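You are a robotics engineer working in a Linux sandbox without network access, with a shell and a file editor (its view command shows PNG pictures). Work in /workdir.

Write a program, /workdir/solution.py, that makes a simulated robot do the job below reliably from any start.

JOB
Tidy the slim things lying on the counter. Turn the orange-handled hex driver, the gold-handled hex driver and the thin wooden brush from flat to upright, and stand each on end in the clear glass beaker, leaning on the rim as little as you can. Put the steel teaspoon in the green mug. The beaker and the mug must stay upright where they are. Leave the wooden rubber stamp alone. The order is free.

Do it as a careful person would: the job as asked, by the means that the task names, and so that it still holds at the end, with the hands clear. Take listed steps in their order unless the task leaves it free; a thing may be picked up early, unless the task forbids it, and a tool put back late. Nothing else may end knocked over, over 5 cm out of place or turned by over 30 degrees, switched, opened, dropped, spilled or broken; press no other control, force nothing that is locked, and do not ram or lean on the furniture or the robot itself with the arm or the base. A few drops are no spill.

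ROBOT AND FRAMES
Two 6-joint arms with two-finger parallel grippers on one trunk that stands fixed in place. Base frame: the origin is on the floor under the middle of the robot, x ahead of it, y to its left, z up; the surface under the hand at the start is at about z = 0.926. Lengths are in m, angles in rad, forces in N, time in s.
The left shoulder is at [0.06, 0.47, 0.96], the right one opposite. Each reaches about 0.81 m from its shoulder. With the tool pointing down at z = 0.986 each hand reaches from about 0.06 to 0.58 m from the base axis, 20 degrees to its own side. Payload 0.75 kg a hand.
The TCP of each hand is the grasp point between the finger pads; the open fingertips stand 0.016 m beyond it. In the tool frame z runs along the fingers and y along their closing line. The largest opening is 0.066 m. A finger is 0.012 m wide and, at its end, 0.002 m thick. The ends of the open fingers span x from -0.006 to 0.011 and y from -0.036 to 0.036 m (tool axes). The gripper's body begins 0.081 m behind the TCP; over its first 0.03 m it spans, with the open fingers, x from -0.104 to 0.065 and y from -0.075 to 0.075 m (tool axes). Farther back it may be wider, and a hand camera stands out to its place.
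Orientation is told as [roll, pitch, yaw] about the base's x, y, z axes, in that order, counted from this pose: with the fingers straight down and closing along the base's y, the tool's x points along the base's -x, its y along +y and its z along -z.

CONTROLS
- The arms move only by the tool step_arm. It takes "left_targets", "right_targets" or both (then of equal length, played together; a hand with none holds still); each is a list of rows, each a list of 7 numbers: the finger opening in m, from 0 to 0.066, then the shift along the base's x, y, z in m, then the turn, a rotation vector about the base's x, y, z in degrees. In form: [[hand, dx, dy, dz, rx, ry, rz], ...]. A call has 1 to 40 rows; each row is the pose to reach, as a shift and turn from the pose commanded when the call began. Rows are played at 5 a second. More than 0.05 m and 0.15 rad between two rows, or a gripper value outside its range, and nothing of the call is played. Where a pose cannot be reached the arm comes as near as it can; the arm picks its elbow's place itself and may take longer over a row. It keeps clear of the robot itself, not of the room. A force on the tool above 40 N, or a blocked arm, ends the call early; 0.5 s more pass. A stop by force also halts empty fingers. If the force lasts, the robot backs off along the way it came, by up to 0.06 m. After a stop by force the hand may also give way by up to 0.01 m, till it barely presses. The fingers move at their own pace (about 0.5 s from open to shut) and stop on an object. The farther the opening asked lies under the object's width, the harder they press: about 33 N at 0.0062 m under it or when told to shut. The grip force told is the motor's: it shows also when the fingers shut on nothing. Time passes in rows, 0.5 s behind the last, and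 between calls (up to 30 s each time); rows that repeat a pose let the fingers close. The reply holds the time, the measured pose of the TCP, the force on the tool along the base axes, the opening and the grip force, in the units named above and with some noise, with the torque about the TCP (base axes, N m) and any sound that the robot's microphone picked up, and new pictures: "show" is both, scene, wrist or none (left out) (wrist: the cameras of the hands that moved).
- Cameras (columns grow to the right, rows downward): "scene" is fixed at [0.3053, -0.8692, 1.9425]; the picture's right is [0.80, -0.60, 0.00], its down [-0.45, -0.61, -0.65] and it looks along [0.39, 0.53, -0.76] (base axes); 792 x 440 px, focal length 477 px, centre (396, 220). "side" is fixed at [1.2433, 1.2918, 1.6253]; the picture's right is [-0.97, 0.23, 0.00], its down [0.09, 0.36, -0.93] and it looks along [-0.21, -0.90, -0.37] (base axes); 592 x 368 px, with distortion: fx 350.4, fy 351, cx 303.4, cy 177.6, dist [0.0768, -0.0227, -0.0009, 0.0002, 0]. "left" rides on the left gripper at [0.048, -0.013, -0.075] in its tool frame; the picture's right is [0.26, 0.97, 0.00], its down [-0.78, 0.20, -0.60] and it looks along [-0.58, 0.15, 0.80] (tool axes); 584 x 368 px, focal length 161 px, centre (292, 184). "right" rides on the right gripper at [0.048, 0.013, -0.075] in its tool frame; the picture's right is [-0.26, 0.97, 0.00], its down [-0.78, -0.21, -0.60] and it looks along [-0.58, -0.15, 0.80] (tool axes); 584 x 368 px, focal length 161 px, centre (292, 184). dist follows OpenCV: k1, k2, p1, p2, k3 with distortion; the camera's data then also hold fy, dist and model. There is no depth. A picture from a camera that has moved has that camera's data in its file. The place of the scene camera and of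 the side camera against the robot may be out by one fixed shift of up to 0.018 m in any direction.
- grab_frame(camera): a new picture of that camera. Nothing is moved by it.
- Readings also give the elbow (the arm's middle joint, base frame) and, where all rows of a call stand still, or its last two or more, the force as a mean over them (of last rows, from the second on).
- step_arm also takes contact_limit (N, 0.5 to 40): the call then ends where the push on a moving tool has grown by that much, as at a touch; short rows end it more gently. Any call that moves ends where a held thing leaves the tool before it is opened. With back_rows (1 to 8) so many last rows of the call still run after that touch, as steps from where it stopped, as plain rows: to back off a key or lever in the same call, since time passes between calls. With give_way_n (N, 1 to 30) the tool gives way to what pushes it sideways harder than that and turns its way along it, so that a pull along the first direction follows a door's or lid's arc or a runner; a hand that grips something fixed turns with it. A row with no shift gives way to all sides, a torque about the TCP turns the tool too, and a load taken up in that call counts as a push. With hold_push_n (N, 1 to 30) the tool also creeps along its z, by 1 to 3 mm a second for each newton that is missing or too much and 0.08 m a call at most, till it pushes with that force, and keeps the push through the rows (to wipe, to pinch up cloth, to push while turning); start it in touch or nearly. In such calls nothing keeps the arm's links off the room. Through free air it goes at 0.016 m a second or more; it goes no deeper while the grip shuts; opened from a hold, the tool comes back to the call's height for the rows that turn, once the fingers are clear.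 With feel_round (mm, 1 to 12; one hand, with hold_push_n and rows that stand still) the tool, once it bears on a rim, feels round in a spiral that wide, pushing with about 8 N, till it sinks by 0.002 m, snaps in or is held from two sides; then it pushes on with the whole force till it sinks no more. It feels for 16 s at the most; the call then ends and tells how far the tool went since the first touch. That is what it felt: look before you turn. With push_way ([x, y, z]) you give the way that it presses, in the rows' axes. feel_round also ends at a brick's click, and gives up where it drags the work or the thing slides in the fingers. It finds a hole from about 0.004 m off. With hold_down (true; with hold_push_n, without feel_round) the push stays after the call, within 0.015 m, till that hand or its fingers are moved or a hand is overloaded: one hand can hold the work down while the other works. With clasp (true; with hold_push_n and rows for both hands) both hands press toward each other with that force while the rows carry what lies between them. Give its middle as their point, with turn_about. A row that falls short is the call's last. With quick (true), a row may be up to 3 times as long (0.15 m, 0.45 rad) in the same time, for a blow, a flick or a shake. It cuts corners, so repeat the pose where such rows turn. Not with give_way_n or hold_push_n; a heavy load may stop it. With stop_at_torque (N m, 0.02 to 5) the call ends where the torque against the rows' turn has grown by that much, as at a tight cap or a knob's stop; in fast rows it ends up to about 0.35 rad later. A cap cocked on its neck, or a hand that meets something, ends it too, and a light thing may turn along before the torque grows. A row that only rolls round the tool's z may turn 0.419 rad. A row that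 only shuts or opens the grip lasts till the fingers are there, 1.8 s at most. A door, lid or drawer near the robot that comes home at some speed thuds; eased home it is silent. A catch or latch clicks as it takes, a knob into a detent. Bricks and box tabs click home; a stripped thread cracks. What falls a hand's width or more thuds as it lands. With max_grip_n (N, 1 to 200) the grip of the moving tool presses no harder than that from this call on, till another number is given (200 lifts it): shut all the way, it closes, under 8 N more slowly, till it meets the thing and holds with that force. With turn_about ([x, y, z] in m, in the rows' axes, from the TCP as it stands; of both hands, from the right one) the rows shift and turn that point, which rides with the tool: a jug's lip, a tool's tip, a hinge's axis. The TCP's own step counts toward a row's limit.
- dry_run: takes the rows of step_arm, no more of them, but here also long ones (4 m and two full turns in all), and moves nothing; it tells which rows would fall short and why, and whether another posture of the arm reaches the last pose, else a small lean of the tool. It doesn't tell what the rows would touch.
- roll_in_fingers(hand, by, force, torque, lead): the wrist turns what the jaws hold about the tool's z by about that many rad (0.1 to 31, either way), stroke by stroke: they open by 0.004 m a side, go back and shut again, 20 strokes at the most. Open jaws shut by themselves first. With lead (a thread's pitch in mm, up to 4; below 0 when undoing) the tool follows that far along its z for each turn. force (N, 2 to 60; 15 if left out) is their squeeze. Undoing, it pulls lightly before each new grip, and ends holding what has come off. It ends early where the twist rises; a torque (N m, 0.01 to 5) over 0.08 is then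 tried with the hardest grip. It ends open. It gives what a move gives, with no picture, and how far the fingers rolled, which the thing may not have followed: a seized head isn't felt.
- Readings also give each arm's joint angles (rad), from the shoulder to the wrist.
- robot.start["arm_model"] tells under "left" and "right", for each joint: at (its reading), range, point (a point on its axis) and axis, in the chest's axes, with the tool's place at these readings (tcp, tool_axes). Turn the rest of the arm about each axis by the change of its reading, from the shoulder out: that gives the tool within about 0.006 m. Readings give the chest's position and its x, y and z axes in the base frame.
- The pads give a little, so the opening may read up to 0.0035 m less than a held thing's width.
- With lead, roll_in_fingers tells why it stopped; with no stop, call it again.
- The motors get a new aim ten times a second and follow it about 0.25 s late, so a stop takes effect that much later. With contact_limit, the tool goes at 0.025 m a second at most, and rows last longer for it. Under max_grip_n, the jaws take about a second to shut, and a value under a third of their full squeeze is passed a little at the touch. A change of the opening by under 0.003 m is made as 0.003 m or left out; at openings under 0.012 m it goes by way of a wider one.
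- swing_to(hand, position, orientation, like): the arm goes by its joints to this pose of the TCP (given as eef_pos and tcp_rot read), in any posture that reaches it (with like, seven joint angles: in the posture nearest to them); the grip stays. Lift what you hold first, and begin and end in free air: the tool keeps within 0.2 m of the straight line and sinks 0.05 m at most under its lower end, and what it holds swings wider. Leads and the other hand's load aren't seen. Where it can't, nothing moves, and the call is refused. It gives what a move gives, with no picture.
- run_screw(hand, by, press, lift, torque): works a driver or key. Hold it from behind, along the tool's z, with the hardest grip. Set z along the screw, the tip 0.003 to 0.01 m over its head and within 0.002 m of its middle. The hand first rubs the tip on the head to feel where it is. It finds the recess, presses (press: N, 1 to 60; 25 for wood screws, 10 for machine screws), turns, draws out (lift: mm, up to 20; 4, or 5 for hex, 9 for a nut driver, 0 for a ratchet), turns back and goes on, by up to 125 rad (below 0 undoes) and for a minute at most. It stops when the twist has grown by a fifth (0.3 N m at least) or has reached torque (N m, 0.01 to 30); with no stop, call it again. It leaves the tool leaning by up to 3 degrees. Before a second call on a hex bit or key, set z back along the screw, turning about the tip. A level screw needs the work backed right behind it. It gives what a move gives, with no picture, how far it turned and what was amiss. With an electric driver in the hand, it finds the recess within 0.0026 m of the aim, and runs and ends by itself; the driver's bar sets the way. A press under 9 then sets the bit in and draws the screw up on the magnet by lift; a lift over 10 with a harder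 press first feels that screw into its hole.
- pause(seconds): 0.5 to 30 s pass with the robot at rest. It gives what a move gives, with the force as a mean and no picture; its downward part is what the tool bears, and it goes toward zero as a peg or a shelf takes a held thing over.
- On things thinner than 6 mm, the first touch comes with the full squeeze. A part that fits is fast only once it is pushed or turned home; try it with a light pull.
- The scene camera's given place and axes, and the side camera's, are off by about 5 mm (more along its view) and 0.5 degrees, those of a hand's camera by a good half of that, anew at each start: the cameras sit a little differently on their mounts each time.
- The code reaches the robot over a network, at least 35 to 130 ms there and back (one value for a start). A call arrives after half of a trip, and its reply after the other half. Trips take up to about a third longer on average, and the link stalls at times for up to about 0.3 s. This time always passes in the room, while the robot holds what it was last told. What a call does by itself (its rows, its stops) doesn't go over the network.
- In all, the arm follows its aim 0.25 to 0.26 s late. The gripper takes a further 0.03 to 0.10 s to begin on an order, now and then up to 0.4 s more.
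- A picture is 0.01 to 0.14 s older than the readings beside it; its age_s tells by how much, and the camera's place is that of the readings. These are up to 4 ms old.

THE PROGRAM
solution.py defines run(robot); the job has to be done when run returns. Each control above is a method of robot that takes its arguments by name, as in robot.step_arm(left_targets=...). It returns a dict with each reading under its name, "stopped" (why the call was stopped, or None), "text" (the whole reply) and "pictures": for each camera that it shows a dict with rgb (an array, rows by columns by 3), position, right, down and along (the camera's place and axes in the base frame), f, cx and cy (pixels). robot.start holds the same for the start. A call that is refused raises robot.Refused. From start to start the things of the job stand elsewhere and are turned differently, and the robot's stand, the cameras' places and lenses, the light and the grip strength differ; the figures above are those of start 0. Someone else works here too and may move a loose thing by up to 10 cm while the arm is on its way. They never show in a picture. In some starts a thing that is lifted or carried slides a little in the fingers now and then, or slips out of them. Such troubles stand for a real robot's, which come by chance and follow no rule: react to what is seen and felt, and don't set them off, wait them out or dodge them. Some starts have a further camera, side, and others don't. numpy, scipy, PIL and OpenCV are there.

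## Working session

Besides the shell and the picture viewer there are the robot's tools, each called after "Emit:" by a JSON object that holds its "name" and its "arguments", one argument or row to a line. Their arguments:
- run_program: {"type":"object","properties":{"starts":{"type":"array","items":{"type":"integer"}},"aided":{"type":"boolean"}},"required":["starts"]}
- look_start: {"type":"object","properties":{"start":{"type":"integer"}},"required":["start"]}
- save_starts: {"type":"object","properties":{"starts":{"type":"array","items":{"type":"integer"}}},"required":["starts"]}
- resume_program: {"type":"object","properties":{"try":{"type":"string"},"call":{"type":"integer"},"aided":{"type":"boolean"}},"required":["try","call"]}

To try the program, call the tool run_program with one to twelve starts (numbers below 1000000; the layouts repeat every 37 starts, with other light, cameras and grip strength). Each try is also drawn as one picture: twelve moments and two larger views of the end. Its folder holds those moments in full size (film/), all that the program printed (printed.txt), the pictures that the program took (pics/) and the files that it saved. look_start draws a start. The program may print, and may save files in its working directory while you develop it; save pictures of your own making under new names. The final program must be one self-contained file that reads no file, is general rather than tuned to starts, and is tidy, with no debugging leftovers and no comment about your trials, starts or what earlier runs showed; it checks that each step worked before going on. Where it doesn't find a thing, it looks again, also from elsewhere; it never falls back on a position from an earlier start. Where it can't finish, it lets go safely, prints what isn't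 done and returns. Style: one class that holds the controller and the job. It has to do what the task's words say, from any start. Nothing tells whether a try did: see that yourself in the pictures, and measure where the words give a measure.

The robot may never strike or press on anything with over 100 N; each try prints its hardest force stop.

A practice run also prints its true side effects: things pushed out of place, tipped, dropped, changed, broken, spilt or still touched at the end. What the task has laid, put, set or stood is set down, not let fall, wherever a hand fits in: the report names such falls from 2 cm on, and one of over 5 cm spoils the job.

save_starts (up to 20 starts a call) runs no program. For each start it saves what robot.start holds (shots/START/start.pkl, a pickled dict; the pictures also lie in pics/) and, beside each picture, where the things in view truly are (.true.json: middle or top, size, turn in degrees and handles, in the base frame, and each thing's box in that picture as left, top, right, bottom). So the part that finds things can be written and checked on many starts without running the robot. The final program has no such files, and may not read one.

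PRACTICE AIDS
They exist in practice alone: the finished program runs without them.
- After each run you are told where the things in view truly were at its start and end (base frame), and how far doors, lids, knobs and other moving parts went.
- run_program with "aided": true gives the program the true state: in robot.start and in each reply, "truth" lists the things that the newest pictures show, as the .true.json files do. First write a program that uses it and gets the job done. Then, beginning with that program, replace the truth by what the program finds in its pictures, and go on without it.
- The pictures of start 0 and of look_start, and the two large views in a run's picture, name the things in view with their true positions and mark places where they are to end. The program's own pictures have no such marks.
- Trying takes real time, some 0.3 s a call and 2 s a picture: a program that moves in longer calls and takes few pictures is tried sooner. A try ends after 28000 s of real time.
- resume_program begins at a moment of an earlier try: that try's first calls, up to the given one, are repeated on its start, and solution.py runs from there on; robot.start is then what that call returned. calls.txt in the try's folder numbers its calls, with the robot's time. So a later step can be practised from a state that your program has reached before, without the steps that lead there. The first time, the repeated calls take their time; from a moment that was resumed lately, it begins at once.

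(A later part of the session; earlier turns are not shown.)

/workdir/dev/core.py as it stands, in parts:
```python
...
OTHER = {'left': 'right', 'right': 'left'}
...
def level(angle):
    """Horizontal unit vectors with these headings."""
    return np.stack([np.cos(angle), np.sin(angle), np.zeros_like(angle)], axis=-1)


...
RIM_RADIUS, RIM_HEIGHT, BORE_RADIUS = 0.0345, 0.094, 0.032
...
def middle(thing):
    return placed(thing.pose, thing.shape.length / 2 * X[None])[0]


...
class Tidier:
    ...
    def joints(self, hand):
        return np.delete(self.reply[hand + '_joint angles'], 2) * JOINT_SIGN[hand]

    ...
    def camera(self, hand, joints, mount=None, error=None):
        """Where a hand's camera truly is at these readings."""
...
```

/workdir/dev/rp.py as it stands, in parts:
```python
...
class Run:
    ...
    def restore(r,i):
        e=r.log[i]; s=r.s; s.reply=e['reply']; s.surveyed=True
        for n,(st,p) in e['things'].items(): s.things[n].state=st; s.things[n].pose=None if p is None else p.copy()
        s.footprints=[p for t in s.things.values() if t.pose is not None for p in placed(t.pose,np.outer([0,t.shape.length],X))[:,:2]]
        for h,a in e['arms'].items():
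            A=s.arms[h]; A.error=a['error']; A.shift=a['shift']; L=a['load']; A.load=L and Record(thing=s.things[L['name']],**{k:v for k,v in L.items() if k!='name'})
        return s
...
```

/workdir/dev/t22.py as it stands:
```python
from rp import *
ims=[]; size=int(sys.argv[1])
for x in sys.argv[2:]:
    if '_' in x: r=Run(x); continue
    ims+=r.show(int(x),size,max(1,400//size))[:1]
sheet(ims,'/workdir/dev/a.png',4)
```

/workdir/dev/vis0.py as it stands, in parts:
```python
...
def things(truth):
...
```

Emit:
{"name": "run_program", "arguments": {
  "starts": [100,101,102,103,104,105,106,107,108,109,110,111],
  "aided": true
}}

```text
start 100: the program ran to its end; ended at 616 s after 373 calls; force stops 0; side effects: none; picture: runs/026_start100/film.png
truly, at the start (base frame, m): hex driver middle [0.652, 0.042, 0.934], turned 132.0 degrees; lab beaker middle [0.49, -0.146, 0.973], turned 89.0 degrees; phone stand middle [1.966, -0.422, 0.936], turned -87.0 degrees; hex driver middle [0.617, 0.212, 0.934], turned -90.0 degrees; lacquer brush middle [0.636, -0.291, 0.931], turned -27.0 degrees; teaspoon middle [0.536, -0.436, 0.933], turned 18.0 degrees; mug middle [0.676, -0.173, 0.973], turned -2.0 degrees
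truly, at the end (base frame, m): hex driver middle [0.494, -0.13, 1.012], turned -73.0 degrees; lab beaker middle [0.496, -0.148, 0.973], turned 91.0 degrees; phone stand middle [1.966, -0.422, 0.936], turned -87.0 degrees; hex driver middle [0.516, -0.154, 1.012], turned 11.0 degrees; lacquer brush middle [0.487, -0.158, 1.01], turned -36.0 degrees; teaspoon middle [0.676, -0.156, 0.998], turned -120.0 degrees; mug middle [0.676, -0.173, 0.973], turned -2.0 degrees
184 lift gold driver 30.9 0.7
334 spoon: it is not where it was
leans [('ora', 'stand', 0.2), ('gol', 'stand', 0.5), ('bru', 'stand', 0.8), ('spo', 'insid', 0.4)]

start 101: the program ran to its end; ended at 582 s after 331 calls; force stops 0; side effects: none; picture: runs/026_start101/film.png
truly, at the start (base frame, m): hex driver middle [0.669, 0.11, 0.934], turned 47.0 degrees; lab beaker middle [0.533, 0.009, 0.973], turned -96.0 degrees; phone stand middle [1.961, -0.311, 0.936], turned -89.0 degrees; hex driver middle [0.56, 0.283, 0.934], turned 78.0 degrees; lacquer brush middle [0.551, -0.188, 0.931], turned 173.0 degrees; teaspoon middle [0.59, -0.377, 0.933], turned -128.0 degrees; mug middle [0.569, -0.093, 0.973], turned -5.0 degrees
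truly, at the end (base frame, m): hex driver middle [0.55, 0.004, 1.012], turned 160.0 degrees; lab beaker middle [0.532, 0.01, 0.973], turned -96.0 degrees; phone stand middle [1.961, -0.311, 0.936], turned -89.0 degrees; hex driver middle [0.528, 0.022, 1.012], turned -129.0 degrees; lacquer brush middle [0.525, -0.007, 1.01], turned 52.0 degrees; teaspoon middle [0.574, -0.094, 0.998], turned 173.0 degrees; mug middle [0.569, -0.093, 0.973], turned -5.0 degrees
truly, parts that move: counter cabinet first top drawer slides from 0 (shut) to 380 (open) mm: 0 at the start, 0 to 0 on the way, 0 at the end
105 lift orange driver 31.5 1.0
208 brush: it has slipped out of the fingers
leans [('ora', 'stand', 0.5), ('gol', 'stand', 0.5), ('bru', 'stand', 1.4), ('spo', 'insid', 0.7)]

start 102: the program ran to its end; ended at 481 s after 258 calls; force stops 0; side effects: none; picture: runs/026_start102/film.png
truly, at the start (base frame, m): hex driver middle [0.554, 0.113, 0.934], turned 97.0 degrees; lab beaker middle [0.542, 0.024, 0.973], turned -84.0 degrees; phone stand middle [1.889, -0.308, 0.936], turned -172.0 degrees; hex driver middle [0.432, 0.25, 0.934], turned 90.0 degrees; lacquer brush middle [0.423, -0.19, 0.931], turned 0.0 degrees; teaspoon middle [0.424, -0.26, 0.933], turned 0.0 degrees; mug middle [0.598, -0.159, 0.973], turned -59.0 degrees
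truly, at the end (base frame, m): hex driver middle [0.555, 0.014, 1.012], turned -144.0 degrees; lab beaker middle [0.542, 0.024, 0.973], turned -83.0 degrees; phone stand middle [1.889, -0.308, 0.936], turned -172.0 degrees; hex driver middle [0.541, 0.038, 1.012], turned -157.0 degrees; lacquer brush middle [0.527, 0.014, 1.01], turned -158.0 degrees; teaspoon middle [0.61, -0.153, 0.998], turned 161.0 degrees; mug middle [0.598, -0.159, 0.973], turned -59.0 degrees
truly, parts that move: counter cabinet first top drawer slides from 0 (shut) to 380 (open) mm: 0 at the start, 0 to 0 on the way, 0 at the end
90 lift orange driver 24.9 0.8
leans [('ora', 'stand', 1.3), ('gol', 'stand', 0.4), ('bru', 'stand', 1.0), ('spo', 'insid', 0.7)]

start 103: the program ran to its end; ended at 496 s after 262 calls; force stops 0; side effects: none; picture: runs/026_start103/film.png
truly, at the start (base frame, m): hex driver middle [0.506, 0.157, 0.934], turned 56.0 degrees; lab beaker middle [0.471, 0.036, 0.973], turned -52.0 degrees; phone stand middle [1.795, -0.259, 0.936], turned -163.0 degrees; hex driver middle [0.422, 0.25, 0.934], turned 90.0 degrees; lacquer brush middle [0.415, -0.19, 0.931], turned 0.0 degrees; teaspoon middle [0.426, -0.405, 0.933], turned -20.0 degrees; mug middle [0.514, -0.091, 0.973], turned -153.0 degrees
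truly, at the end (base frame, m): hex driver middle [0.488, 0.035, 1.012], turned 158.0 degrees; lab beaker middle [0.471, 0.037, 0.973], turned -53.0 degrees; phone stand middle [1.795, -0.259, 0.936], turned -163.0 degrees; hex driver middle [0.465, 0.047, 1.012], turned -113.0 degrees; lacquer brush middle [0.465, 0.023, 1.01], turned 67.0 degrees; teaspoon middle [0.533, -0.057, 0.999], turned -93.0 degrees; mug middle [0.514, -0.091, 0.973], turned -153.0 degrees
89 lift orange driver 31.9 0.8
leans [('ora', 'stand', 0.2), ('gol', 'stand', 0.5), ('bru', 'stand', 1.1), ('spo', 'insid', 0.8)]

start 104: the program ran to its end; ended at 679 s after 382 calls; force stops 0; side effects: none; picture: runs/026_start104/film.png
truly, at the start (base frame, m): hex driver middle [0.539, 0.27, 0.934], turned -25.0 degrees; lab beaker middle [0.581, 0.124, 0.973], turned 121.0 degrees; phone stand middle [1.845, -0.27, 0.936], turned -7.0 degrees; hex driver middle [0.538, 0.443, 0.934], turned -152.0 degrees; lacquer brush middle [0.47, -0.099, 0.931], turned 0.0 degrees; teaspoon middle [0.586, -0.218, 0.933], turned -81.0 degrees; mug middle [0.478, 0.006, 0.973], turned -89.0 degrees
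truly, at the end (base frame, m): hex driver middle [0.581, 0.109, 1.012], turned -162.0 degrees; lab beaker middle [0.581, 0.124, 0.973], turned 120.0 degrees; phone stand middle [1.845, -0.27, 0.936], turned -7.0 degrees; hex driver middle [0.596, 0.133, 1.012], turned -173.0 degrees; lacquer brush middle [0.561, 0.142, 1.01], turned 139.0 degrees; teaspoon middle [0.5, 0.03, 0.997], turned -169.0 degrees; mug middle [0.478, 0.006, 0.973], turned -89.0 degrees
truly, parts that move: counter cabinet first top drawer slides from 0 (shut) to 380 (open) mm: 0 at the start, 0 to 0 on the way, 0 at the end
57 orange driver: it has slipped out of the fingers
132 gold driver: it has slipped out of the fingers
286 spoon: it has slipped out of the fingers
316 spoon: it is not where it was
leans [('ora', 'stand', 0.3), ('gol', 'stand', 1.0), ('bru', 'stand', 5.2), ('spo', 'insid', 0.6)]

start 105: the program ran to its end; ended at 663 s after 384 calls; force stops 0; side effects: none; picture: runs/026_start105/film.png
truly, at the start (base frame, m): hex driver middle [0.583, -0.294, 0.934], turned -89.0 degrees; lab beaker middle [0.686, -0.397, 0.973], turned 81.0 degrees; phone stand middle [1.969, -0.661, 0.936], turned 91.0 degrees; hex driver middle [0.698, -0.201, 0.934], turned 54.0 degrees; lacquer brush middle [0.526, -0.57, 0.931], turned 7.0 degrees; teaspoon middle [0.485, -0.677, 0.933], turned 59.0 degrees; mug middle [0.536, -0.406, 0.973], turned 44.0 degrees
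truly, at the end (base frame, m): hex driver middle [0.681, -0.422, 1.006], turned -41.0 degrees; lab beaker middle [0.691, -0.405, 0.973], turned 78.0 degrees; phone stand middle [1.969, -0.661, 0.936], turned 91.0 degrees; hex driver middle [0.7, -0.422, 1.007], turned -68.0 degrees; lacquer brush middle [0.659, -0.295, 1.006], turned -120.0 degrees; teaspoon middle [0.538, -0.401, 0.997], turned -104.0 degrees; mug middle [0.536, -0.406, 0.973], turned 44.0 degrees
64 orange driver: it is not where it was
88 orange driver: it has slipped out of the fingers
245 lift gold driver 17.4 3.1
255 gold driver: it does not lean as it seemed to
256 lift gold driver 17.4 3.2
271 gold driver: the fingers missed it
273 lift gold driver 16.7 3.7
279 gold driver: it does not lean as it seemed to
280 lift gold driver 16.7 4.0
286 gold driver: it does not lean as it seemed to
leans [('ora', 'stand', 1.1), ('gol', 'stand', 18.8), ('bru', 'stand', 1.0), ('spo', 'insid', 0.7)]

start 106: the program ran to its end; ended at 567 s after 310 calls; force stops 0; side effects: none; picture: runs/026_start106/film.png
truly, at the start (base frame, m): hex driver middle [0.419, 0.048, 0.934], turned 84.0 degrees; lab beaker middle [0.593, -0.041, 0.973], turned -106.0 degrees; phone stand middle [1.872, -0.608, 0.936], turned 132.0 degrees; hex driver middle [0.578, 0.217, 0.934], turned -137.0 degrees; lacquer brush middle [0.486, -0.302, 0.931], turned 180.0 degrees; teaspoon middle [0.551, -0.406, 0.933], turned -53.0 degrees; mug middle [0.527, -0.201, 0.973], turned -164.0 degrees
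truly, at the end (base frame, m): hex driver middle [0.611, -0.049, 1.013], turned -80.0 degrees; lab beaker middle [0.594, -0.041, 0.973], turned -106.0 degrees; phone stand middle [1.872, -0.608, 0.936], turned 132.0 degrees; hex driver middle [0.591, -0.03, 1.012], turned -75.0 degrees; lacquer brush middle [0.594, -0.046, 1.009], turned 23.0 degrees; teaspoon middle [0.562, -0.211, 0.998], turned 151.0 degrees; mug middle [0.527, -0.201, 0.973], turned -164.0 degrees
107 gold driver: it has slipped out of the fingers
153 gold driver: it has slipped out of the fingers
276 lift brush 13.6 inf
276 lift brush 13.6 inf
307 lift brush 13.6 inf
307 lift brush 13.6 inf
leans [('ora', 'stand', 0.6), ('gol', 'stand', 0.9), ('bru', 'stand', 13.6), ('spo', 'insid', 0.6)]

start 107: the program ran to its end; ended at 454 s after 260 calls; force stops 0; side effects: none; picture: runs/026_start107/film.png
truly, at the start (base frame, m): hex driver middle [0.414, 0.082, 0.934], turned 58.0 degrees; lab beaker middle [0.505, -0.062, 0.973], turned 13.0 degrees; phone stand middle [1.981, -0.574, 0.936], turned 96.0 degrees; hex driver middle [0.588, 0.143, 0.934], turned -127.0 degrees; lacquer brush middle [0.465, -0.289, 0.931], turned -7.0 degrees; teaspoon middle [0.489, -0.49, 0.933], turned -152.0 degrees; mug middle [0.463, -0.206, 0.973], turned -5.0 degrees
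truly, at the end (base frame, m): hex driver middle [0.525, -0.068, 1.012], turned -155.0 degrees; lab beaker middle [0.506, -0.062, 0.973], turned 13.0 degrees; phone stand middle [1.981, -0.574, 0.936], turned 96.0 degrees; hex driver middle [0.509, -0.041, 1.012], turned -170.0 degrees; lacquer brush middle [0.493, -0.075, 1.01], turned 180.0 degrees; teaspoon middle [0.465, -0.218, 0.998], turned 151.0 degrees; mug middle [0.463, -0.206, 0.973], turned -5.0 degrees
leans [('ora', 'stand', 0.6), ('gol', 'stand', 1.4), ('bru', 'stand', 1.4), ('spo', 'insid', 0.7)]

start 108: the program ran to its end; ended at 474 s after 275 calls; force stops 0; side effects: none; picture: runs/026_start108/film.png
truly, at the start (base frame, m): hex driver middle [0.522, 0.142, 0.934], turned -90.0 degrees; lab beaker middle [0.467, 0.074, 0.973], turned -160.0 degrees; phone stand middle [1.788, -0.42, 0.936], turned -104.0 degrees; hex driver middle [0.522, 0.307, 0.934], turned -70.0 degrees; lacquer brush middle [0.457, -0.186, 0.931], turned 160.0 degrees; teaspoon middle [0.547, -0.32, 0.933], turned 42.0 degrees; mug middle [0.505, -0.069, 0.973], turned 17.0 degrees
truly, at the end (base frame, m): hex driver middle [0.483, 0.073, 1.012], turned 178.0 degrees; lab beaker middle [0.465, 0.073, 0.973], turned -160.0 degrees; phone stand middle [1.788, -0.42, 0.936], turned -104.0 degrees; hex driver middle [0.457, 0.088, 1.012], turned -98.0 degrees; lacquer brush middle [0.459, 0.058, 1.01], turned 9.0 degrees; teaspoon middle [0.51, -0.082, 0.998], turned 165.0 degrees; mug middle [0.505, -0.069, 0.973], turned 17.0 degrees
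102 lift orange driver 31.3 1.4
leans [('ora', 'stand', 0.9), ('gol', 'stand', 1.3), ('bru', 'stand', 0.3), ('spo', 'insid', 0.6)]

start 109: the program ran to its end; ended at 673 s after 397 calls; force stops 0; side effects: none; picture: runs/026_start109/film.png
truly, at the start (base frame, m): hex driver middle [0.453, -0.047, 0.934], turned 7.0 degrees; lab beaker middle [0.557, -0.082, 0.973], turned 166.0 degrees; phone stand middle [1.933, -0.439, 0.936], turned 170.0 degrees; hex driver middle [0.577, 0.187, 0.934], turned 75.0 degrees; lacquer brush middle [0.441, -0.454, 0.931], turned -83.0 degrees; teaspoon middle [0.542, -0.474, 0.933], turned -42.0 degrees; mug middle [0.545, -0.211, 0.973], turned -80.0 degrees
truly, at the end (base frame, m): hex driver middle [0.578, -0.086, 1.012], turned 102.0 degrees; lab beaker middle [0.56, -0.084, 0.973], turned 167.0 degrees; phone stand middle [1.933, -0.439, 0.936], turned 170.0 degrees; hex driver middle [0.553, -0.067, 1.012], turned 164.0 degrees; lacquer brush middle [0.545, -0.095, 1.009], turned 74.0 degrees; teaspoon middle [0.547, -0.172, 0.997], turned -89.0 degrees; mug middle [0.545, -0.211, 0.973], turned -80.0 degrees
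81 orange driver: it has slipped out of the fingers
90 orange driver: it is not where it was
164 gold driver: it has slipped out of the fingers
188 gold driver: it has slipped out of the fingers
248 lift gold driver 22.9 2.1
leans [('ora', 'stand', 0.4), ('gol', 'stand', 0.5), ('bru', 'stand', 0.9), ('spo', 'insid', 1.0)]

start 110: the program ran to its end; ended at 510 s after 286 calls; force stops 0; side effects: none; picture: runs/026_start110/film.png
truly, at the start (base frame, m): hex driver middle [0.586, 0.157, 0.934], turned -123.0 degrees; lab beaker middle [0.528, 0.041, 0.973], turned -28.0 degrees; phone stand middle [1.892, -0.311, 0.936], turned 35.0 degrees; hex driver middle [0.449, 0.274, 0.934], turned 1.0 degrees; lacquer brush middle [0.501, -0.21, 0.931], turned 179.0 degrees; teaspoon middle [0.42, -0.273, 0.933], turned -25.0 degrees; mug middle [0.592, -0.089, 0.973], turned 96.0 degrees
truly, at the end (base frame, m): hex driver middle [0.542, 0.03, 1.012], turned -76.0 degrees; lab beaker middle [0.529, 0.04, 0.973], turned -27.0 degrees; phone stand middle [1.892, -0.311, 0.936], turned 35.0 degrees; hex driver middle [0.526, 0.053, 1.012], turned -114.0 degrees; lacquer brush middle [0.518, 0.028, 1.01], turned -49.0 degrees; teaspoon middle [0.602, -0.088, 0.996], turned -105.0 degrees; mug middle [0.592, -0.089, 0.973], turned 96.0 degrees
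truly, parts that move: counter cabinet first top drawer slides from 0 (shut) to 380 (open) mm: 0 at the start, 0 to 0 on the way, 0 at the end
152 lift gold driver 13.1 0.3
158 gold driver: it does not lean as it seemed to
159 lift gold driver 10.4 0.8
leans [('ora', 'stand', 0.1), ('gol', 'stand', 0.9), ('bru', 'stand', 0.2), ('spo', 'insid', 0.5)]

start 111: the program ran to its end; ended at 481 s after 280 calls; force stops 0; side effects: none; picture: runs/026_start111/film.png
truly, at the start (base frame, m): hex driver middle [0.569, 0.173, 0.934], turned 116.0 degrees; lab beaker middle [0.531, 0.065, 0.973], turned 107.0 degrees; phone stand middle [1.922, -0.459, 0.936], turned 171.0 degrees; hex driver middle [0.559, 0.346, 0.934], turned 87.0 degrees; lacquer brush middle [0.488, -0.171, 0.931], turned -165.0 degrees; teaspoon middle [0.476, -0.318, 0.933], turned -44.0 degrees; mug middle [0.447, -0.069, 0.973], turned 177.0 degrees
truly, at the end (base frame, m): hex driver middle [0.549, 0.064, 1.012], turned -166.0 degrees; lab beaker middle [0.53, 0.066, 0.973], turned 108.0 degrees; phone stand middle [1.922, -0.459, 0.936], turned 171.0 degrees; hex driver middle [0.526, 0.082, 1.012], turned -158.0 degrees; lacquer brush middle [0.522, 0.055, 1.01], turned 38.0 degrees; teaspoon middle [0.487, -0.06, 0.998], turned -159.0 degrees; mug middle [0.447, -0.069, 0.973], turned 177.0 degrees
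100 lift orange driver 20.9 0.5
244 spoon: it is not where it was
leans [('ora', 'stand', 0.4), ('gol', 'stand', 1.5), ('bru', 'stand', 0.3), ('spo', 'insid', 0.3)]
```

```bash
cd /workdir; sed -n '/SABOTAGE/,$p' runs/026_start105/trace.txt | grep -v '^[0-9]* grip' | cut -c1-190 | head -120
```

```text
239 SABOTAGE gold driver
240 glide right [ 0.7   -0.419  1.06 ] err [0.4 1.  0.7] [ 0.2 -0.2 -0.1] tipz 123.1 F [23.3, 6.1, 3.5]
243 glide right [ 0.659 -0.415  1.089] err [ 0.8 -0.2 -1.5] [-0.1 -0.  -0. ] tipz 149.2 F [21.5, 2.1, 2.1]
245 #135 inspect gold driver True [] foot [15.9 16.3  5.8] lean [ -3.2 -16.9]
245 plan_lift gold driver 17.4 3.094124406803308 right 0.122
255 #138 inspect gold driver False [] [ 0.7163 -0.3868  0.9318] [-0.056 -0.294  0.954]
255 PRINT gold driver: it does not lean as it seemed to
256 glide right [ 0.664 -0.458  1.061] err [ 0.3 -0.9 -2.3] [-0.3  0.4 -0.2] tipz 126.5 F [-0.4, -1.0, -9.2]
256 plan_lift gold driver 17.4 3.2267778355444134 right 0.122
264 #141 inspect gold driver True [] foot [17.6 15.8  6.3] lean [ -3.6 -15.3]
266 glide right [ 0.686 -0.44   1.062] err [ 0.4  0.9 -1. ] [-0.   0.1  0. ] tipz 127.4 F [17.8, -3.6, -1.7]
268 #144 inspect gold driver True [] foot [ 9.5 20.3  4.3] lean [  2.8 -16.2]
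270 glide right [ 0.71  -0.422  1.052] err [ 1.2  0.6 -0.7] [-0.3  0.  -0.3] tipz 118.0 F [24.1, -4.7, -0.9]
271 PRINT gold driver: the fingers missed it
273 glide right [ 0.667 -0.458  1.068] err [-0.1  1.1 -1.3] [-0.3 -0.   0. ] tipz 132.8 F [20.2, -3.7, -1.2]
273 plan_lift gold driver 16.7 3.7345012527353236 right 0.122
279 #147 inspect gold driver False [] [ 0.7099 -0.3828  0.9303] [ 0.049 -0.283  0.958]
279 PRINT gold driver: it does not lean as it seemed to
280 glide right [ 0.668 -0.444  1.067] err [0.8 1.9 1.2] [-0.2  0.  -0. ] tipz 134.8 F [-13.1, 2.7, -0.4]
280 plan_lift gold driver 16.7 3.9786111284236396 right 0.122
286 #150 inspect gold driver True [] foot [-22.   -2.5   5.2] lean [  9.2 -16. ]
286 PRINT gold driver: it does not lean as it seemed to
287 glide right [ 0.677 -0.46   1.055] err [ 0.3 -2.1 -0.4] [-0.6 -0.  -0.3] tipz 123.9 F [-1.6, -0.4, -8.6]
287 plan brush right 1.6 s123 p-0 r0  
293 #152 locate brush True [] [ 0.4559 -0.5744  0.9315] [0.993 0.116 0.   ]
296 glide right [ 0.581 -0.56   0.963] err [-0.   1.6 -0.3] [0.3 0.1 0.1] tipz 19.7 F [-25.4, 4.8, -6.1]
297 #154 locate brush True [] [ 0.4559 -0.5743  0.9315] [0.994 0.11  0.   ]
300 glide right [ 0.581 -0.56   0.947] err [ 0.1 -0.3  0.6] [-0.1 -0.2 -0. ] tipz 4.6 F [19.9, -2.6, -1.1]
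302 glide right [ 0.581 -0.56   0.94 ] err [ 1.4 -1.2  1.7] [-0.1 -0.4 -0.2] tipz -1.3 F [7.1, -3.5, 7.9]
304 glide right [ 0.581 -0.56   0.988] err [ 0.9  1.1 -0.7] [-0.  -0.2  0.2] tipz 44.3 F [-27.3, 3.5, -8.8]
312 #157 locate beaker False [] [ 0.7004 -0.403   0.926 ] [1. 0. 0.]
312 #158 locate beaker False [] [ 0.7004 -0.403   0.926 ] [1. 0. 0.]
312 #159 measure brush True [] tip in thing [118.8  -0.2  -1.8] pitch 1.9 yaw 0.3 foot [-45.9  51.  111.7] lean [-1.5  1.3]
315 #162 locate beaker False [] [ 0.7004 -0.403   0.926 ] [1. 0. 0.]
315 #163 locate beaker True [] [ 0.6633 -0.3064  0.926 ] [1. 0. 0.]
315 #164 measure brush True [] tip in thing [118.4  -0.4  -2. ] pitch 2.3 yaw 0.3 foot [ -8.9 -46.5 110.4] lean [-1.6  1.7]
319 #167 locate beaker False [] [ 0.6633 -0.3064  0.926 ] [1. 0. 0.]
319 #168 locate beaker True [] [ 0.6633 -0.3064  0.926 ] [1. 0. 0.]
319 #169 measure brush True [] tip in thing [119.7  -0.3  -6.1] pitch 0.7 yaw -0.1 foot [-65.1  53.5 105.9] lean [ 1.7 -1.5]
321 glide right [ 0.656 -0.288  1.159] err [ 1.   0.7 -1.4] [-0.3 -0.   0.2] tipz 228.4 F [19.8, 13.3, 1.4]
323 #172 locate beaker False [] [ 0.6633 -0.3064  0.926 ] [1. 0. 0.]
323 #173 locate beaker False [] [ 0.6633 -0.3064  0.926 ] [1. 0. 0.]
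323 #174 measure brush True [] tip in thing [ 1.195e+02 -1.000e-01 -4.200e+00] pitch 3.7 yaw 0.0 foot [  9.9   8.3 108.9] lean [-2.6  1.9]
325 glide right [ 0.654 -0.287  1.16 ] err [-0.1  0.4  0.9] [ 0.3  0.2 -0.1] tipz 230.3 F [-0.2, -1.5, -8.2]
327 #177 locate beaker False [] [ 0.6633 -0.3064  0.926 ] [1. 0. 0.]
327 #178 locate beaker False [] [ 0.6633 -0.3064  0.926 ] [1. 0. 0.]
327 #179 measure brush True [] tip in thing [ 1.197e+02  1.000e-01 -4.800e+00] pitch 0.9 yaw 0.0 foot [ -4.3  16.8 111. ] lean [ 2.6 -1.7]
329 glide right [ 0.655 -0.287  1.159] err [-0.2 -0.9  1. ] [-0.3  0.  -0. ] tipz 230.7 F [23.7, 14.1, 2.3]
331 #182 locate beaker False [] [ 0.6633 -0.3064  0.926 ] [1. 0. 0.]
331 #183 locate beaker False [] [ 0.6633 -0.3064  0.926 ] [1. 0. 0.]
331 #184 measure brush True [] tip in thing [120.3  -0.2  -4.3] pitch 0.5 yaw -0.1 foot [  1.5  11.9 110.4] lean [ 0.4 -0. ]
333 glide right [ 0.654 -0.287  1.123] err [-0.6 -0.1  0.2] [-0.1 -0.3  0.1] tipz 194.6 F [19.4, 12.2, 0.4]
335 #187 locate beaker False [] [ 0.6633 -0.3064  0.926 ] [1. 0. 0.]
335 #188 locate beaker False [] [ 0.6633 -0.3064  0.926 ] [1. 0. 0.]
335 #189 measure brush True [] tip in thing [119.6   0.   -5.2] pitch 0.6 yaw -0.3 foot [ 1.4 12.8 74.9] lean [-0.5  0.1]
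337 glide right [ 0.657 -0.284  1.105] err [ 0.1  0.1 -3. ] [-0.1  0.3  0.1] tipz 172.6 F [-14.1, -9.7, -1.3]
339 #192 locate beaker False [] [ 0.6633 -0.3064  0.926 ] [1. 0. 0.]
339 #193 locate beaker False [] [ 0.6633 -0.3064  0.926 ] [1. 0. 0.]
339 #194 measure brush True [] tip in thing [120.8   0.2  -6.2] pitch 1.8 yaw -0.3 foot [ 4.8 15.2 51.7] lean [-0.7  0.6]
341 glide right [ 0.658 -0.285  1.068] err [ 0.1 -0.4 -1.7] [0.1 0.2 0.1] tipz 137.1 F [-10.7, -7.0, -0.5]
343 #197 locate beaker False [] [ 0.6633 -0.3064  0.926 ] [1. 0. 0.]
343 #198 locate beaker False [] [ 0.6633 -0.3064  0.926 ] [1. 0. 0.]
343 #199 measure brush True [] tip in thing [120.6   0.2  -4. ] pitch 1.3 yaw 0.2 foot [ 4.4 14.  16.6] lean [0.9 0.2]
344 glide right [ 0.656 -0.284  1.051] err [ 0.4 -1.5  5.1] [-0.2 -0.2 -0.2] tipz 126.7 F [4.6, 1.5, 8.9]
346 #202 locate beaker False [] [ 0.6633 -0.3064  0.926 ] [1. 0. 0.]
346 #203 locate beaker False [] [ 0.6633 -0.3064  0.926 ] [1. 0. 0.]
346 #204 measure brush True [] tip in thing [120.2  -0.4  -4.4] pitch 1.1 yaw -0.0 foot [ 4.7 15.3  6.6] lean [-0.1 -0.1]
349 glide right [ 0.613 -0.259  1.057] err [ 0.9 -0.6  0.5] [ 0.4  0.1 -0.1] tipz 127.9 F [18.2, 13.9, -4.0]
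351 #207 inspect brush True [] foot [ 5.5 15.4  6.5] lean [-1.   0.1]
351 plan spoon right 2.2 s98 p15 r0  
356 #209 locate spoon True [] [ 0.5278 -0.6128  0.933 ] [-0.52  -0.854  0.   ]
358 glide right [ 0.471 -0.706  0.962] err [ 0.3 -0.4 -0.5] [-0.1 -0.2  0. ] tipz 20.2 F [16.5, -13.1, 0.7]
359 #211 locate spoon True [] [ 0.5262 -0.6121  0.933 ] [-0.503 -0.864  0.   ]
362 glide right [ 0.473 -0.703  0.947] err [-2.   0.6 -2.6] [-0.   0.4  0.2] tipz 2.5 F [17.4, -14.1, 0.6]
364 glide right [ 0.474 -0.702  0.94 ] err [ 0.3 -1.   2. ] [-0.2  0.2 -0.5] tipz 0.2 F [-20.6, 10.5, 2.9]
366 glide right [ 0.471 -0.707  0.987] err [-0.  -0.4  0.9] [-0.3  0.1  0.1] tipz 46.5 F [0.0, 1.4, -10.0]
371 #214 locate mug True [] [ 0.536  -0.4186  0.926 ] [0.707 0.707 0.   ]
371 #215 measure spoon False [] tip in thing [97.1  0.  -5.7] pitch 14.5 yaw -0.0 foot [-35.2 -59.5 107.2] lean [0.6 0.5]
373 glide right [ 0.532 -0.428  1.14 ] err [ 0.4 -0.4  2.9] [-0.1 -0.3  0. ] tipz 210.0 F [5.6, -2.5, -4.9]
375 #218 locate mug True [] [ 0.5365 -0.4182  0.926 ] [0.707 0.707 0.   ]
376 glide right [ 0.533 -0.427  1.042] err [ 1.7 -1.1 -0.5] [-0.7  0.1 -0.1] tipz 108.5 F [3.0, -3.0, 5.8]
378 #221 locate mug True [] [ 0.5366 -0.4192  0.926 ] [-0.609  0.793  0.   ]
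381 glide right [ 0.516 -0.473  1.053] err [-0.9  0.4  0.5] [-0.7 -0.3  0.2] tipz 120.5 F [0.4, 1.5, -7.4]
382 #223 locate mug True [] [ 0.5362 -0.419   0.926 ] [-0.609  0.793  0.   ]
384 clock {'swing_to': (89, 427), 'step_arm': (189, 2565), 'grab_frame': (106, 170)} wall 3267 cpu 74 sim 663.5 rss 280 began 14:14:54
```

View /workdir/runs/026_start105/film.png

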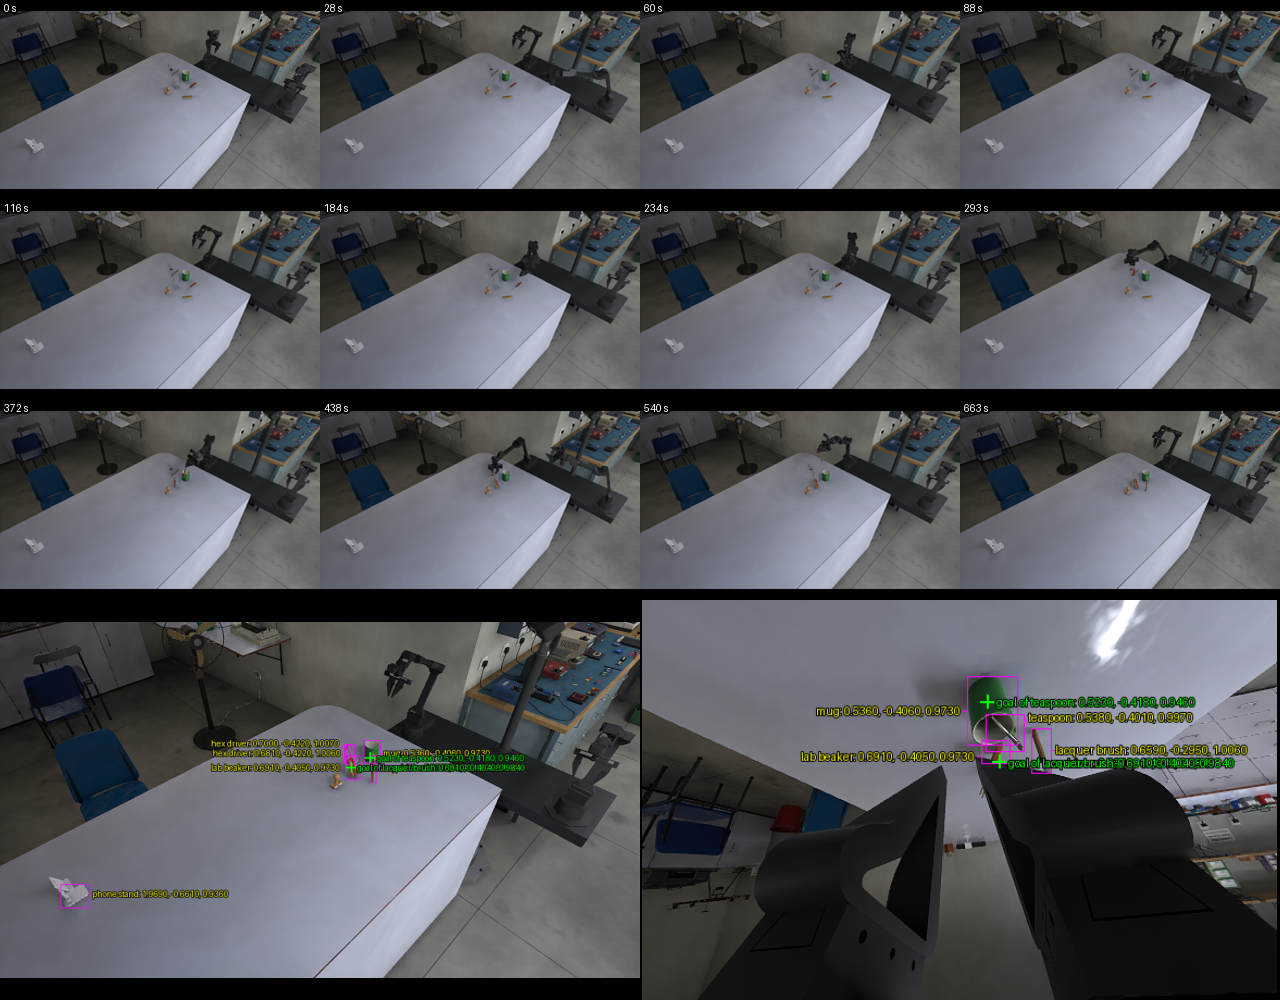

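```bash
cd /workdir; grep 'locate beaker' runs/026_start105/trace.txt | head -50 | cut -c1-100; cd dev; export OMP_NUM_THREADS=1; python t22.py 110 026_start105 158 163 168 173 135 138 141 144 147 150 131 100
```

```text
21 #7 locate beaker True [] [ 0.6898 -0.3918  0.926 ] [1. 0. 0.]
58 #18 locate beaker True [] [ 0.6925 -0.3914  0.926 ] [1. 0. 0.]
131 #44 locate beaker False [] [ 0.6925 -0.3914  0.926 ] [1. 0. 0.]
131 #45 locate beaker False [] [ 0.6925 -0.3914  0.926 ] [1. 0. 0.]
141 #49 locate beaker False [] [ 0.6925 -0.3914  0.926 ] [1. 0. 0.]
141 #50 locate beaker False [] [ 0.6925 -0.3914  0.926 ] [1. 0. 0.]
148 #54 locate beaker False [] [ 0.6925 -0.3914  0.926 ] [1. 0. 0.]
148 #55 locate beaker False [] [ 0.6925 -0.3914  0.926 ] [1. 0. 0.]
151 #59 locate beaker False [] [ 0.6925 -0.3914  0.926 ] [1. 0. 0.]
151 #60 locate beaker True [] [ 0.6963 -0.3895  0.926 ] [1. 0. 0.]
155 #64 locate beaker False [] [ 0.6963 -0.3895  0.926 ] [1. 0. 0.]
155 #65 locate beaker False [] [ 0.6963 -0.3895  0.926 ] [1. 0. 0.]
159 #69 locate beaker False [] [ 0.6963 -0.3895  0.926 ] [1. 0. 0.]
159 #70 locate beaker False [] [ 0.6963 -0.3895  0.926 ] [1. 0. 0.]
163 #74 locate beaker False [] [ 0.6963 -0.3895  0.926 ] [1. 0. 0.]
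163 #75 locate beaker False [] [ 0.6963 -0.3895  0.926 ] [1. 0. 0.]
167 #79 locate beaker False [] [ 0.6963 -0.3895  0.926 ] [1. 0. 0.]
167 #80 locate beaker False [] [ 0.6963 -0.3895  0.926 ] [1. 0. 0.]
170 #84 locate beaker False [] [ 0.6963 -0.3895  0.926 ] [1. 0. 0.]
170 #85 locate beaker False [] [ 0.6963 -0.3895  0.926 ] [1. 0. 0.]
212 #96 locate beaker True [] [ 0.6961 -0.395   0.926 ] [1. 0. 0.]
216 #100 locate beaker False [] [ 0.6961 -0.395   0.926 ] [1. 0. 0.]
216 #101 locate beaker True [] [ 0.6992 -0.4016  0.926 ] [1. 0. 0.]
220 #105 locate beaker False [] [ 0.6992 -0.4016  0.926 ] [1. 0. 0.]
220 #106 locate beaker True [] [ 0.6996 -0.4023  0.926 ] [1. 0. 0.]
224 #110 locate beaker False [] [ 0.6996 -0.4023  0.926 ] [1. 0. 0.]
224 #111 locate beaker True [] [ 0.7002 -0.4029  0.926 ] [1. 0. 0.]
228 #115 locate beaker False [] [ 0.7002 -0.4029  0.926 ] [1. 0. 0.]
228 #116 locate beaker True [] [ 0.6999 -0.4027  0.926 ] [1. 0. 0.]
232 #120 locate beaker False [] [ 0.6999 -0.4027  0.926 ] [1. 0. 0.]
232 #121 locate beaker True [] [ 0.7004 -0.403   0.926 ] [1. 0. 0.]
236 #125 locate beaker False [] [ 0.7004 -0.403   0.926 ] [1. 0. 0.]
236 #126 locate beaker False [] [ 0.7004 -0.403   0.926 ] [1. 0. 0.]
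239 #130 locate beaker False [] [ 0.7004 -0.403   0.926 ] [1. 0. 0.]
239 #131 locate beaker False [] [ 0.7004 -0.403   0.926 ] [1. 0. 0.]
312 #157 locate beaker False [] [ 0.7004 -0.403   0.926 ] [1. 0. 0.]
312 #158 locate beaker False [] [ 0.7004 -0.403   0.926 ] [1. 0. 0.]
315 #162 locate beaker False [] [ 0.7004 -0.403   0.926 ] [1. 0. 0.]
315 #163 locate beaker True [] [ 0.6633 -0.3064  0.926 ] [1. 0. 0.]
319 #167 locate beaker False [] [ 0.6633 -0.3064  0.926 ] [1. 0. 0.]
319 #168 locate beaker True [] [ 0.6633 -0.3064  0.926 ] [1. 0. 0.]
323 #172 locate beaker False [] [ 0.6633 -0.3064  0.926 ] [1. 0. 0.]
323 #173 locate beaker False [] [ 0.6633 -0.3064  0.926 ] [1. 0. 0.]
327 #177 locate beaker False [] [ 0.6633 -0.3064  0.926 ] [1. 0. 0.]
327 #178 locate beaker False [] [ 0.6633 -0.3064  0.926 ] [1. 0. 0.]
331 #182 locate beaker False [] [ 0.6633 -0.3064  0.926 ] [1. 0. 0.]
331 #183 locate beaker False [] [ 0.6633 -0.3064  0.926 ] [1. 0. 0.]
335 #187 locate beaker False [] [ 0.6633 -0.3064  0.926 ] [1. 0. 0.]
335 #188 locate beaker False [] [ 0.6633 -0.3064  0.926 ] [1. 0. 0.]
339 #192 locate beaker False [] [ 0.6633 -0.3064  0.926 ] [1. 0. 0.]
```

View /workdir/dev/a.png

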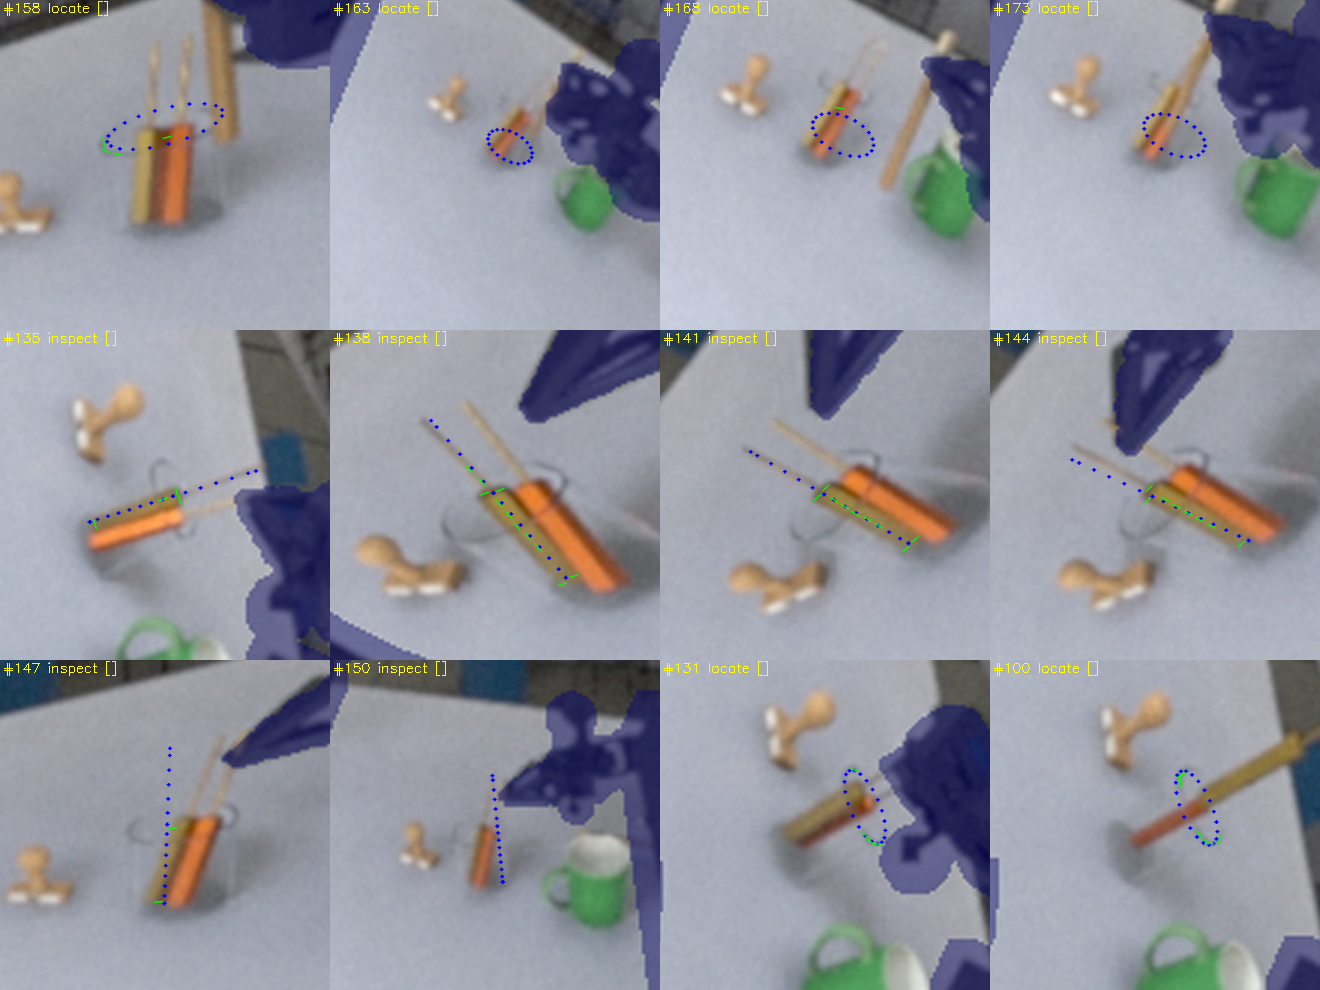

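```bash
cd /workdir/dev; export OMP_NUM_THREADS=1; cat > t32.py <<'E'
from rp import *
for d in sorted(sum([glob.glob('/workdir/runs/%s*'%a) for a in sys.argv[1:]],[])):
    r=Run(d[14:]); out={}; known={}
    T0=r.start['truth']
    for t in T0: known[t['name']]=t
    for i,e in enumerate(r.log):
        if e['kind']!='measure' or e['name']=='spoon': continue
        s=r.restore(i); h=[h for h,a in e['arms'].items() if a['load']][0]
        T=[t for j in e['views'] for t in r.calls[r.log[j]['call']][2].get('truth',[])]
        for t in T:
            if t['name']=='lab beaker': known['lab beaker']=t
        b=known['lab beaker']; B=np.array(b['centre'])+0.002*level(np.radians(b['yaw']))
        th=s.things[e['name']]; m=middle(th)
        c=[np.array(t['centre']) for t in T if t['name']==('lacquer brush' if e['name']=='brush' else 'hex driver')]
        if not c: continue
        c=min(c,key=lambda c:np.linalg.norm(c-m)); be=s.things['beaker'].pose[:3,3]
        er=((m-be)-(c-B))[:2]*1e3; eye=s.camera(OTHER[h],s.joints(OTHER[h])).eye
        out.setdefault((e['name'][:3],h[0]),[]).append((np.linalg.norm(er),np.linalg.norm(eye-be-RIM_HEIGHT*Z),(m-c)[2]*1e3))
    for k,v in out.items(): v=np.array(v); print(d[14:],k,'dist %.2f dz %.1f'%(v[-1,1],np.median(v[:,2])),v[:,0].round(1))
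E
python t32.py 026; cat > t33.py <<'E'
from rp import *
import collections
L=collections.defaultdict(list)
for d in sorted(sum([glob.glob('/workdir/runs/%s*'%a) for a in sys.argv[1:]],[])):
    r=Run(d[14:]); out=collections.defaultdict(list)
    for i,e in enumerate(r.log):
        if e['kind']=='locate' and e['name'] in('beaker','mug') and len(e['views'])==2 and any(a['load'] for a in e['arms'].values()):
            s=r.restore(i); h=[h for h,a in e['arms'].items() if a['load']][0]; eye=s.camera(OTHER[h],s.joints(OTHER[h])).eye
            out[e['name']].append(np.linalg.norm(eye-s.things[e['name']].pose[:3,3]-RIM_HEIGHT*Z))
    L[int(d.split('start')[1])%37].append({k:round(np.percentile(v,80),2) for k,v in out.items()})
for k in sorted(L): print(k,[(x.get('beaker'),x.get('mug')) for x in L[k]])
E
python t33.py 019 020 023 024 025 026
```

```text
026_start100 ('ora', 'r') dist 0.39 dz 1.6 [0.5 0.6 2.5 1.1 1.2 1.8 1.9 1.5]
026_start100 ('gol', 'r') dist 0.39 dz 3.9 [3.5 3.  3.  3.3 2.7 3.1 3.  2.8 4.9 6.  5.3 6.1 5.4 4.4 5.6 4.2 5.2]
026_start100 ('bru', 'r') dist 0.34 dz 5.4 [0.3 3.9 3.3 3.4 2.9 1.  1.8 0.9]
026_start101 ('ora', 'l') dist 0.33 dz 1.3 [0.5 1.2 1.3 1.2 0.7 0.8 0.8]
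026_start101 ('ora', 'r') dist 0.30 dz 1.4 [1.5 1.1 1.3 1.2 1.2 0.4]
026_start101 ('gol', 'l') dist 0.30 dz 2.0 [1.  1.  0.2 0.2 0.7 1. ]
026_start101 ('bru', 'r') dist 0.39 dz 4.4 [1.3 1.1 1.2 1.5 1.1 1.4 1.6 0.9 0.7]
026_start102 ('ora', 'l') dist 0.39 dz 0.7 [2.6 3.6 2.9 3.4 2.6 2.  4.6 2.6 2.9 2.9 3.1 1.7]
026_start102 ('gol', 'l') dist 0.28 dz -0.0 [1.2 0.5 0.6 0.4 0.2 1.1]
026_start102 ('bru', 'r') dist 0.30 dz 2.4 [1.1 1.  0.7 0.8 1.6 0.9]
026_start103 ('ora', 'l') dist 0.24 dz 0.3 [1.5 1.2 1.2 1.8 1.2 1.3 1.5]
026_start103 ('ora', 'r') dist 0.31 dz 1.3 [1.3 0.7 1.1 0.7 0.9 0.9]
026_start103 ('gol', 'l') dist 0.29 dz 2.2 [1.  1.3 1.7 1.1 0.6 0.8]
026_start103 ('bru', 'r') dist 0.29 dz 5.4 [1.4 0.8 2.3 1.6 1.5 0.8 1.1 1.4]
026_start104 ('ora', 'l') dist 0.28 dz 0.8 [0.1 0.8 0.9 0.6 0.9 0.6 1.3]
026_start104 ('gol', 'l') dist 0.35 dz 1.5 [0.7 1.  1.5 2.2 0.2 0.8 1.6 0.5]
026_start104 ('bru', 'l') dist 0.38 dz 4.2 [1.3 0.8 0.7 0.3 0.9 0.6]
026_start105 ('ora', 'r') dist 0.69 dz 3.4 [4.5 6.1 5.5 4.6 3.8 3.4 3.5 1.4 1.4]
026_start105 ('gol', 'r') dist 0.50 dz 6.1 [ 6.2 12.1 13.2 15.7 16.7 17.5 16.7 16.3]
026_start105 ('bru', 'r') dist 0.55 dz 7.0 [  2.3 102.6  98.3 101.3  99.6  99.1  97.8  98.5  99.9 100. ]
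026_start106 ('ora', 'r') dist 0.41 dz 2.6 [1.4 1.9 2.5 2.4 1.8 2.2 0.9]
026_start106 ('gol', 'r') dist 0.34 dz 2.6 [2.1 2.6 2.  2.2 2.8 2.4 2. ]
026_start106 ('bru', 'r') dist 0.40 dz 5.5 [3.6 2.8 1.8 1.2 2.  1.3 0.3 1.2 0.2 0.9 0.5]
026_start107 ('ora', 'l') dist 0.26 dz 0.5 [0.8 2.2 1.1 1.1 0.9 1.  1.  0.6]
026_start107 ('gol', 'l') dist 0.26 dz 2.3 [1.7 1.1 0.9 1.  0.3 0.5 0.8]
026_start107 ('bru', 'r') dist 0.46 dz 5.0 [2.7 2.8 4.5 3.9 3.5 4.3]
026_start108 ('ora', 'l') dist 0.26 dz 2.9 [1.6 1.5 2.  2.3 1.8 1.6 2.1 2.  1.6 2.7 3.2 2.6]
026_start108 ('gol', 'l') dist 0.35 dz 2.1 [0.2 0.5 0.3 0.2 1.  0.7]
026_start108 ('bru', 'r') dist 0.36 dz 6.4 [0.4 1.5 0.4 1.1 1.  0.5 1.3]
026_start109 ('ora', 'r') dist 0.35 dz 1.3 [1.  1.2 0.9 0.6 0.2 1.9 2.1]
026_start109 ('gol', 'l') dist 0.33 dz -2.6 [5.4 6.5 6.8 6.5 5.9 4.5 5.2]
026_start109 ('gol', 'r') dist 0.34 dz 1.9 [2.2 1.4 1.5 4.4 3.3 0.8 0.7 1.9]
026_start109 ('bru', 'r') dist 0.36 dz 5.5 [0.1 4.9 4.6 3.7 0.9 0.8 2.3 2.2]
026_start110 ('ora', 'l') dist 0.26 dz 0.4 [0.8 1.5 1.6 1.4 0.3 0.9]
026_start110 ('gol', 'l') dist 0.31 dz -0.3 [0.7 0.9 0.7 1.5 1.  0.9 2.2 2.1 1.9 2.7 2.5 2.3 2.3 2.5]
026_start110 ('bru', 'r') dist 0.39 dz 5.0 [1.7 1.3 1.4 1.5 1.1 1.2]
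026_start111 ('ora', 'l') dist 0.25 dz 1.5 [0.7 0.5 1.1 1.1 0.8 1.1 1.  1.2 1.1 0.6 1.4 0.6]
026_start111 ('gol', 'l') dist 0.33 dz 1.6 [1.1 0.5 0.7 1.  0.6 1.3]
026_start111 ('bru', 'r') dist 0.40 dz 5.5 [1.8 2.6 2.2 2.  0.9 0.9]
0 [(0.42, 0.27), (0.4, 0.3)]
1 [(0.32, 0.32)]
2 [(0.37, 0.38)]
3 [(0.32, 0.27), (0.31, 0.32)]
4 [(0.28, 0.25), (0.3, 0.36)]
5 [(0.38, 0.32), (0.39, 0.35)]
6 [(0.37, 0.31), (0.36, 0.33)]
7 [(0.29, 0.24), (0.39, 0.24)]
8 [(0.36, 0.33), (0.46, 0.43)]
9 [(0.35, 0.34), (0.33, 0.35)]
10 [(0.37, 0.35), (0.37, 0.43)]
11 [(0.34, 0.36), (0.34, 0.31)]
12 [(0.38, 0.29), (0.29, 0.31)]
13 [(0.45, 0.32), (0.37, 0.4)]
14 [(0.32, 0.25), (0.36, 0.33)]
15 [(0.34, 0.36), (0.36, 0.45)]
16 [(0.39, 0.4), (0.42, 0.35)]
17 [(0.42, 0.49), (0.38, 0.55)]
18 [(0.43, 0.26), (0.35, None)]
19 [(0.37, 0.3)]
20 [(0.31, 0.32)]
21 [(0.34, 0.26)]
22 [(0.35, 0.36), (0.42, 0.32)]
23 [(0.35, 0.32)]
24 [(0.37, 0.29)]
25 [(0.42, 0.22)]
26 [(0.34, 0.38), (0.39, 0.28)]
27 [(0.35, 0.41), (0.38, 0.44), (0.39, 0.53)]
28 [(0.33, 0.51), (0.39, 0.41)]
29 [(0.35, 0.29), (0.3, 0.27)]
30 [(0.35, 0.38), (0.38, 0.27)]
31 [(0.68, None), (0.63, 0.54), (0.69, 0.44)]
32 [(0.37, 0.43), (0.41, 0.38)]
33 [(0.36, 0.44), (0.45, 0.4)]
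34 [(0.34, 0.32), (0.36, 0.38)]
35 [(0.4, 0.26), (0.36, 0.27)]
36 [(0.34, 0.29), (0.39, 0.27)]
```

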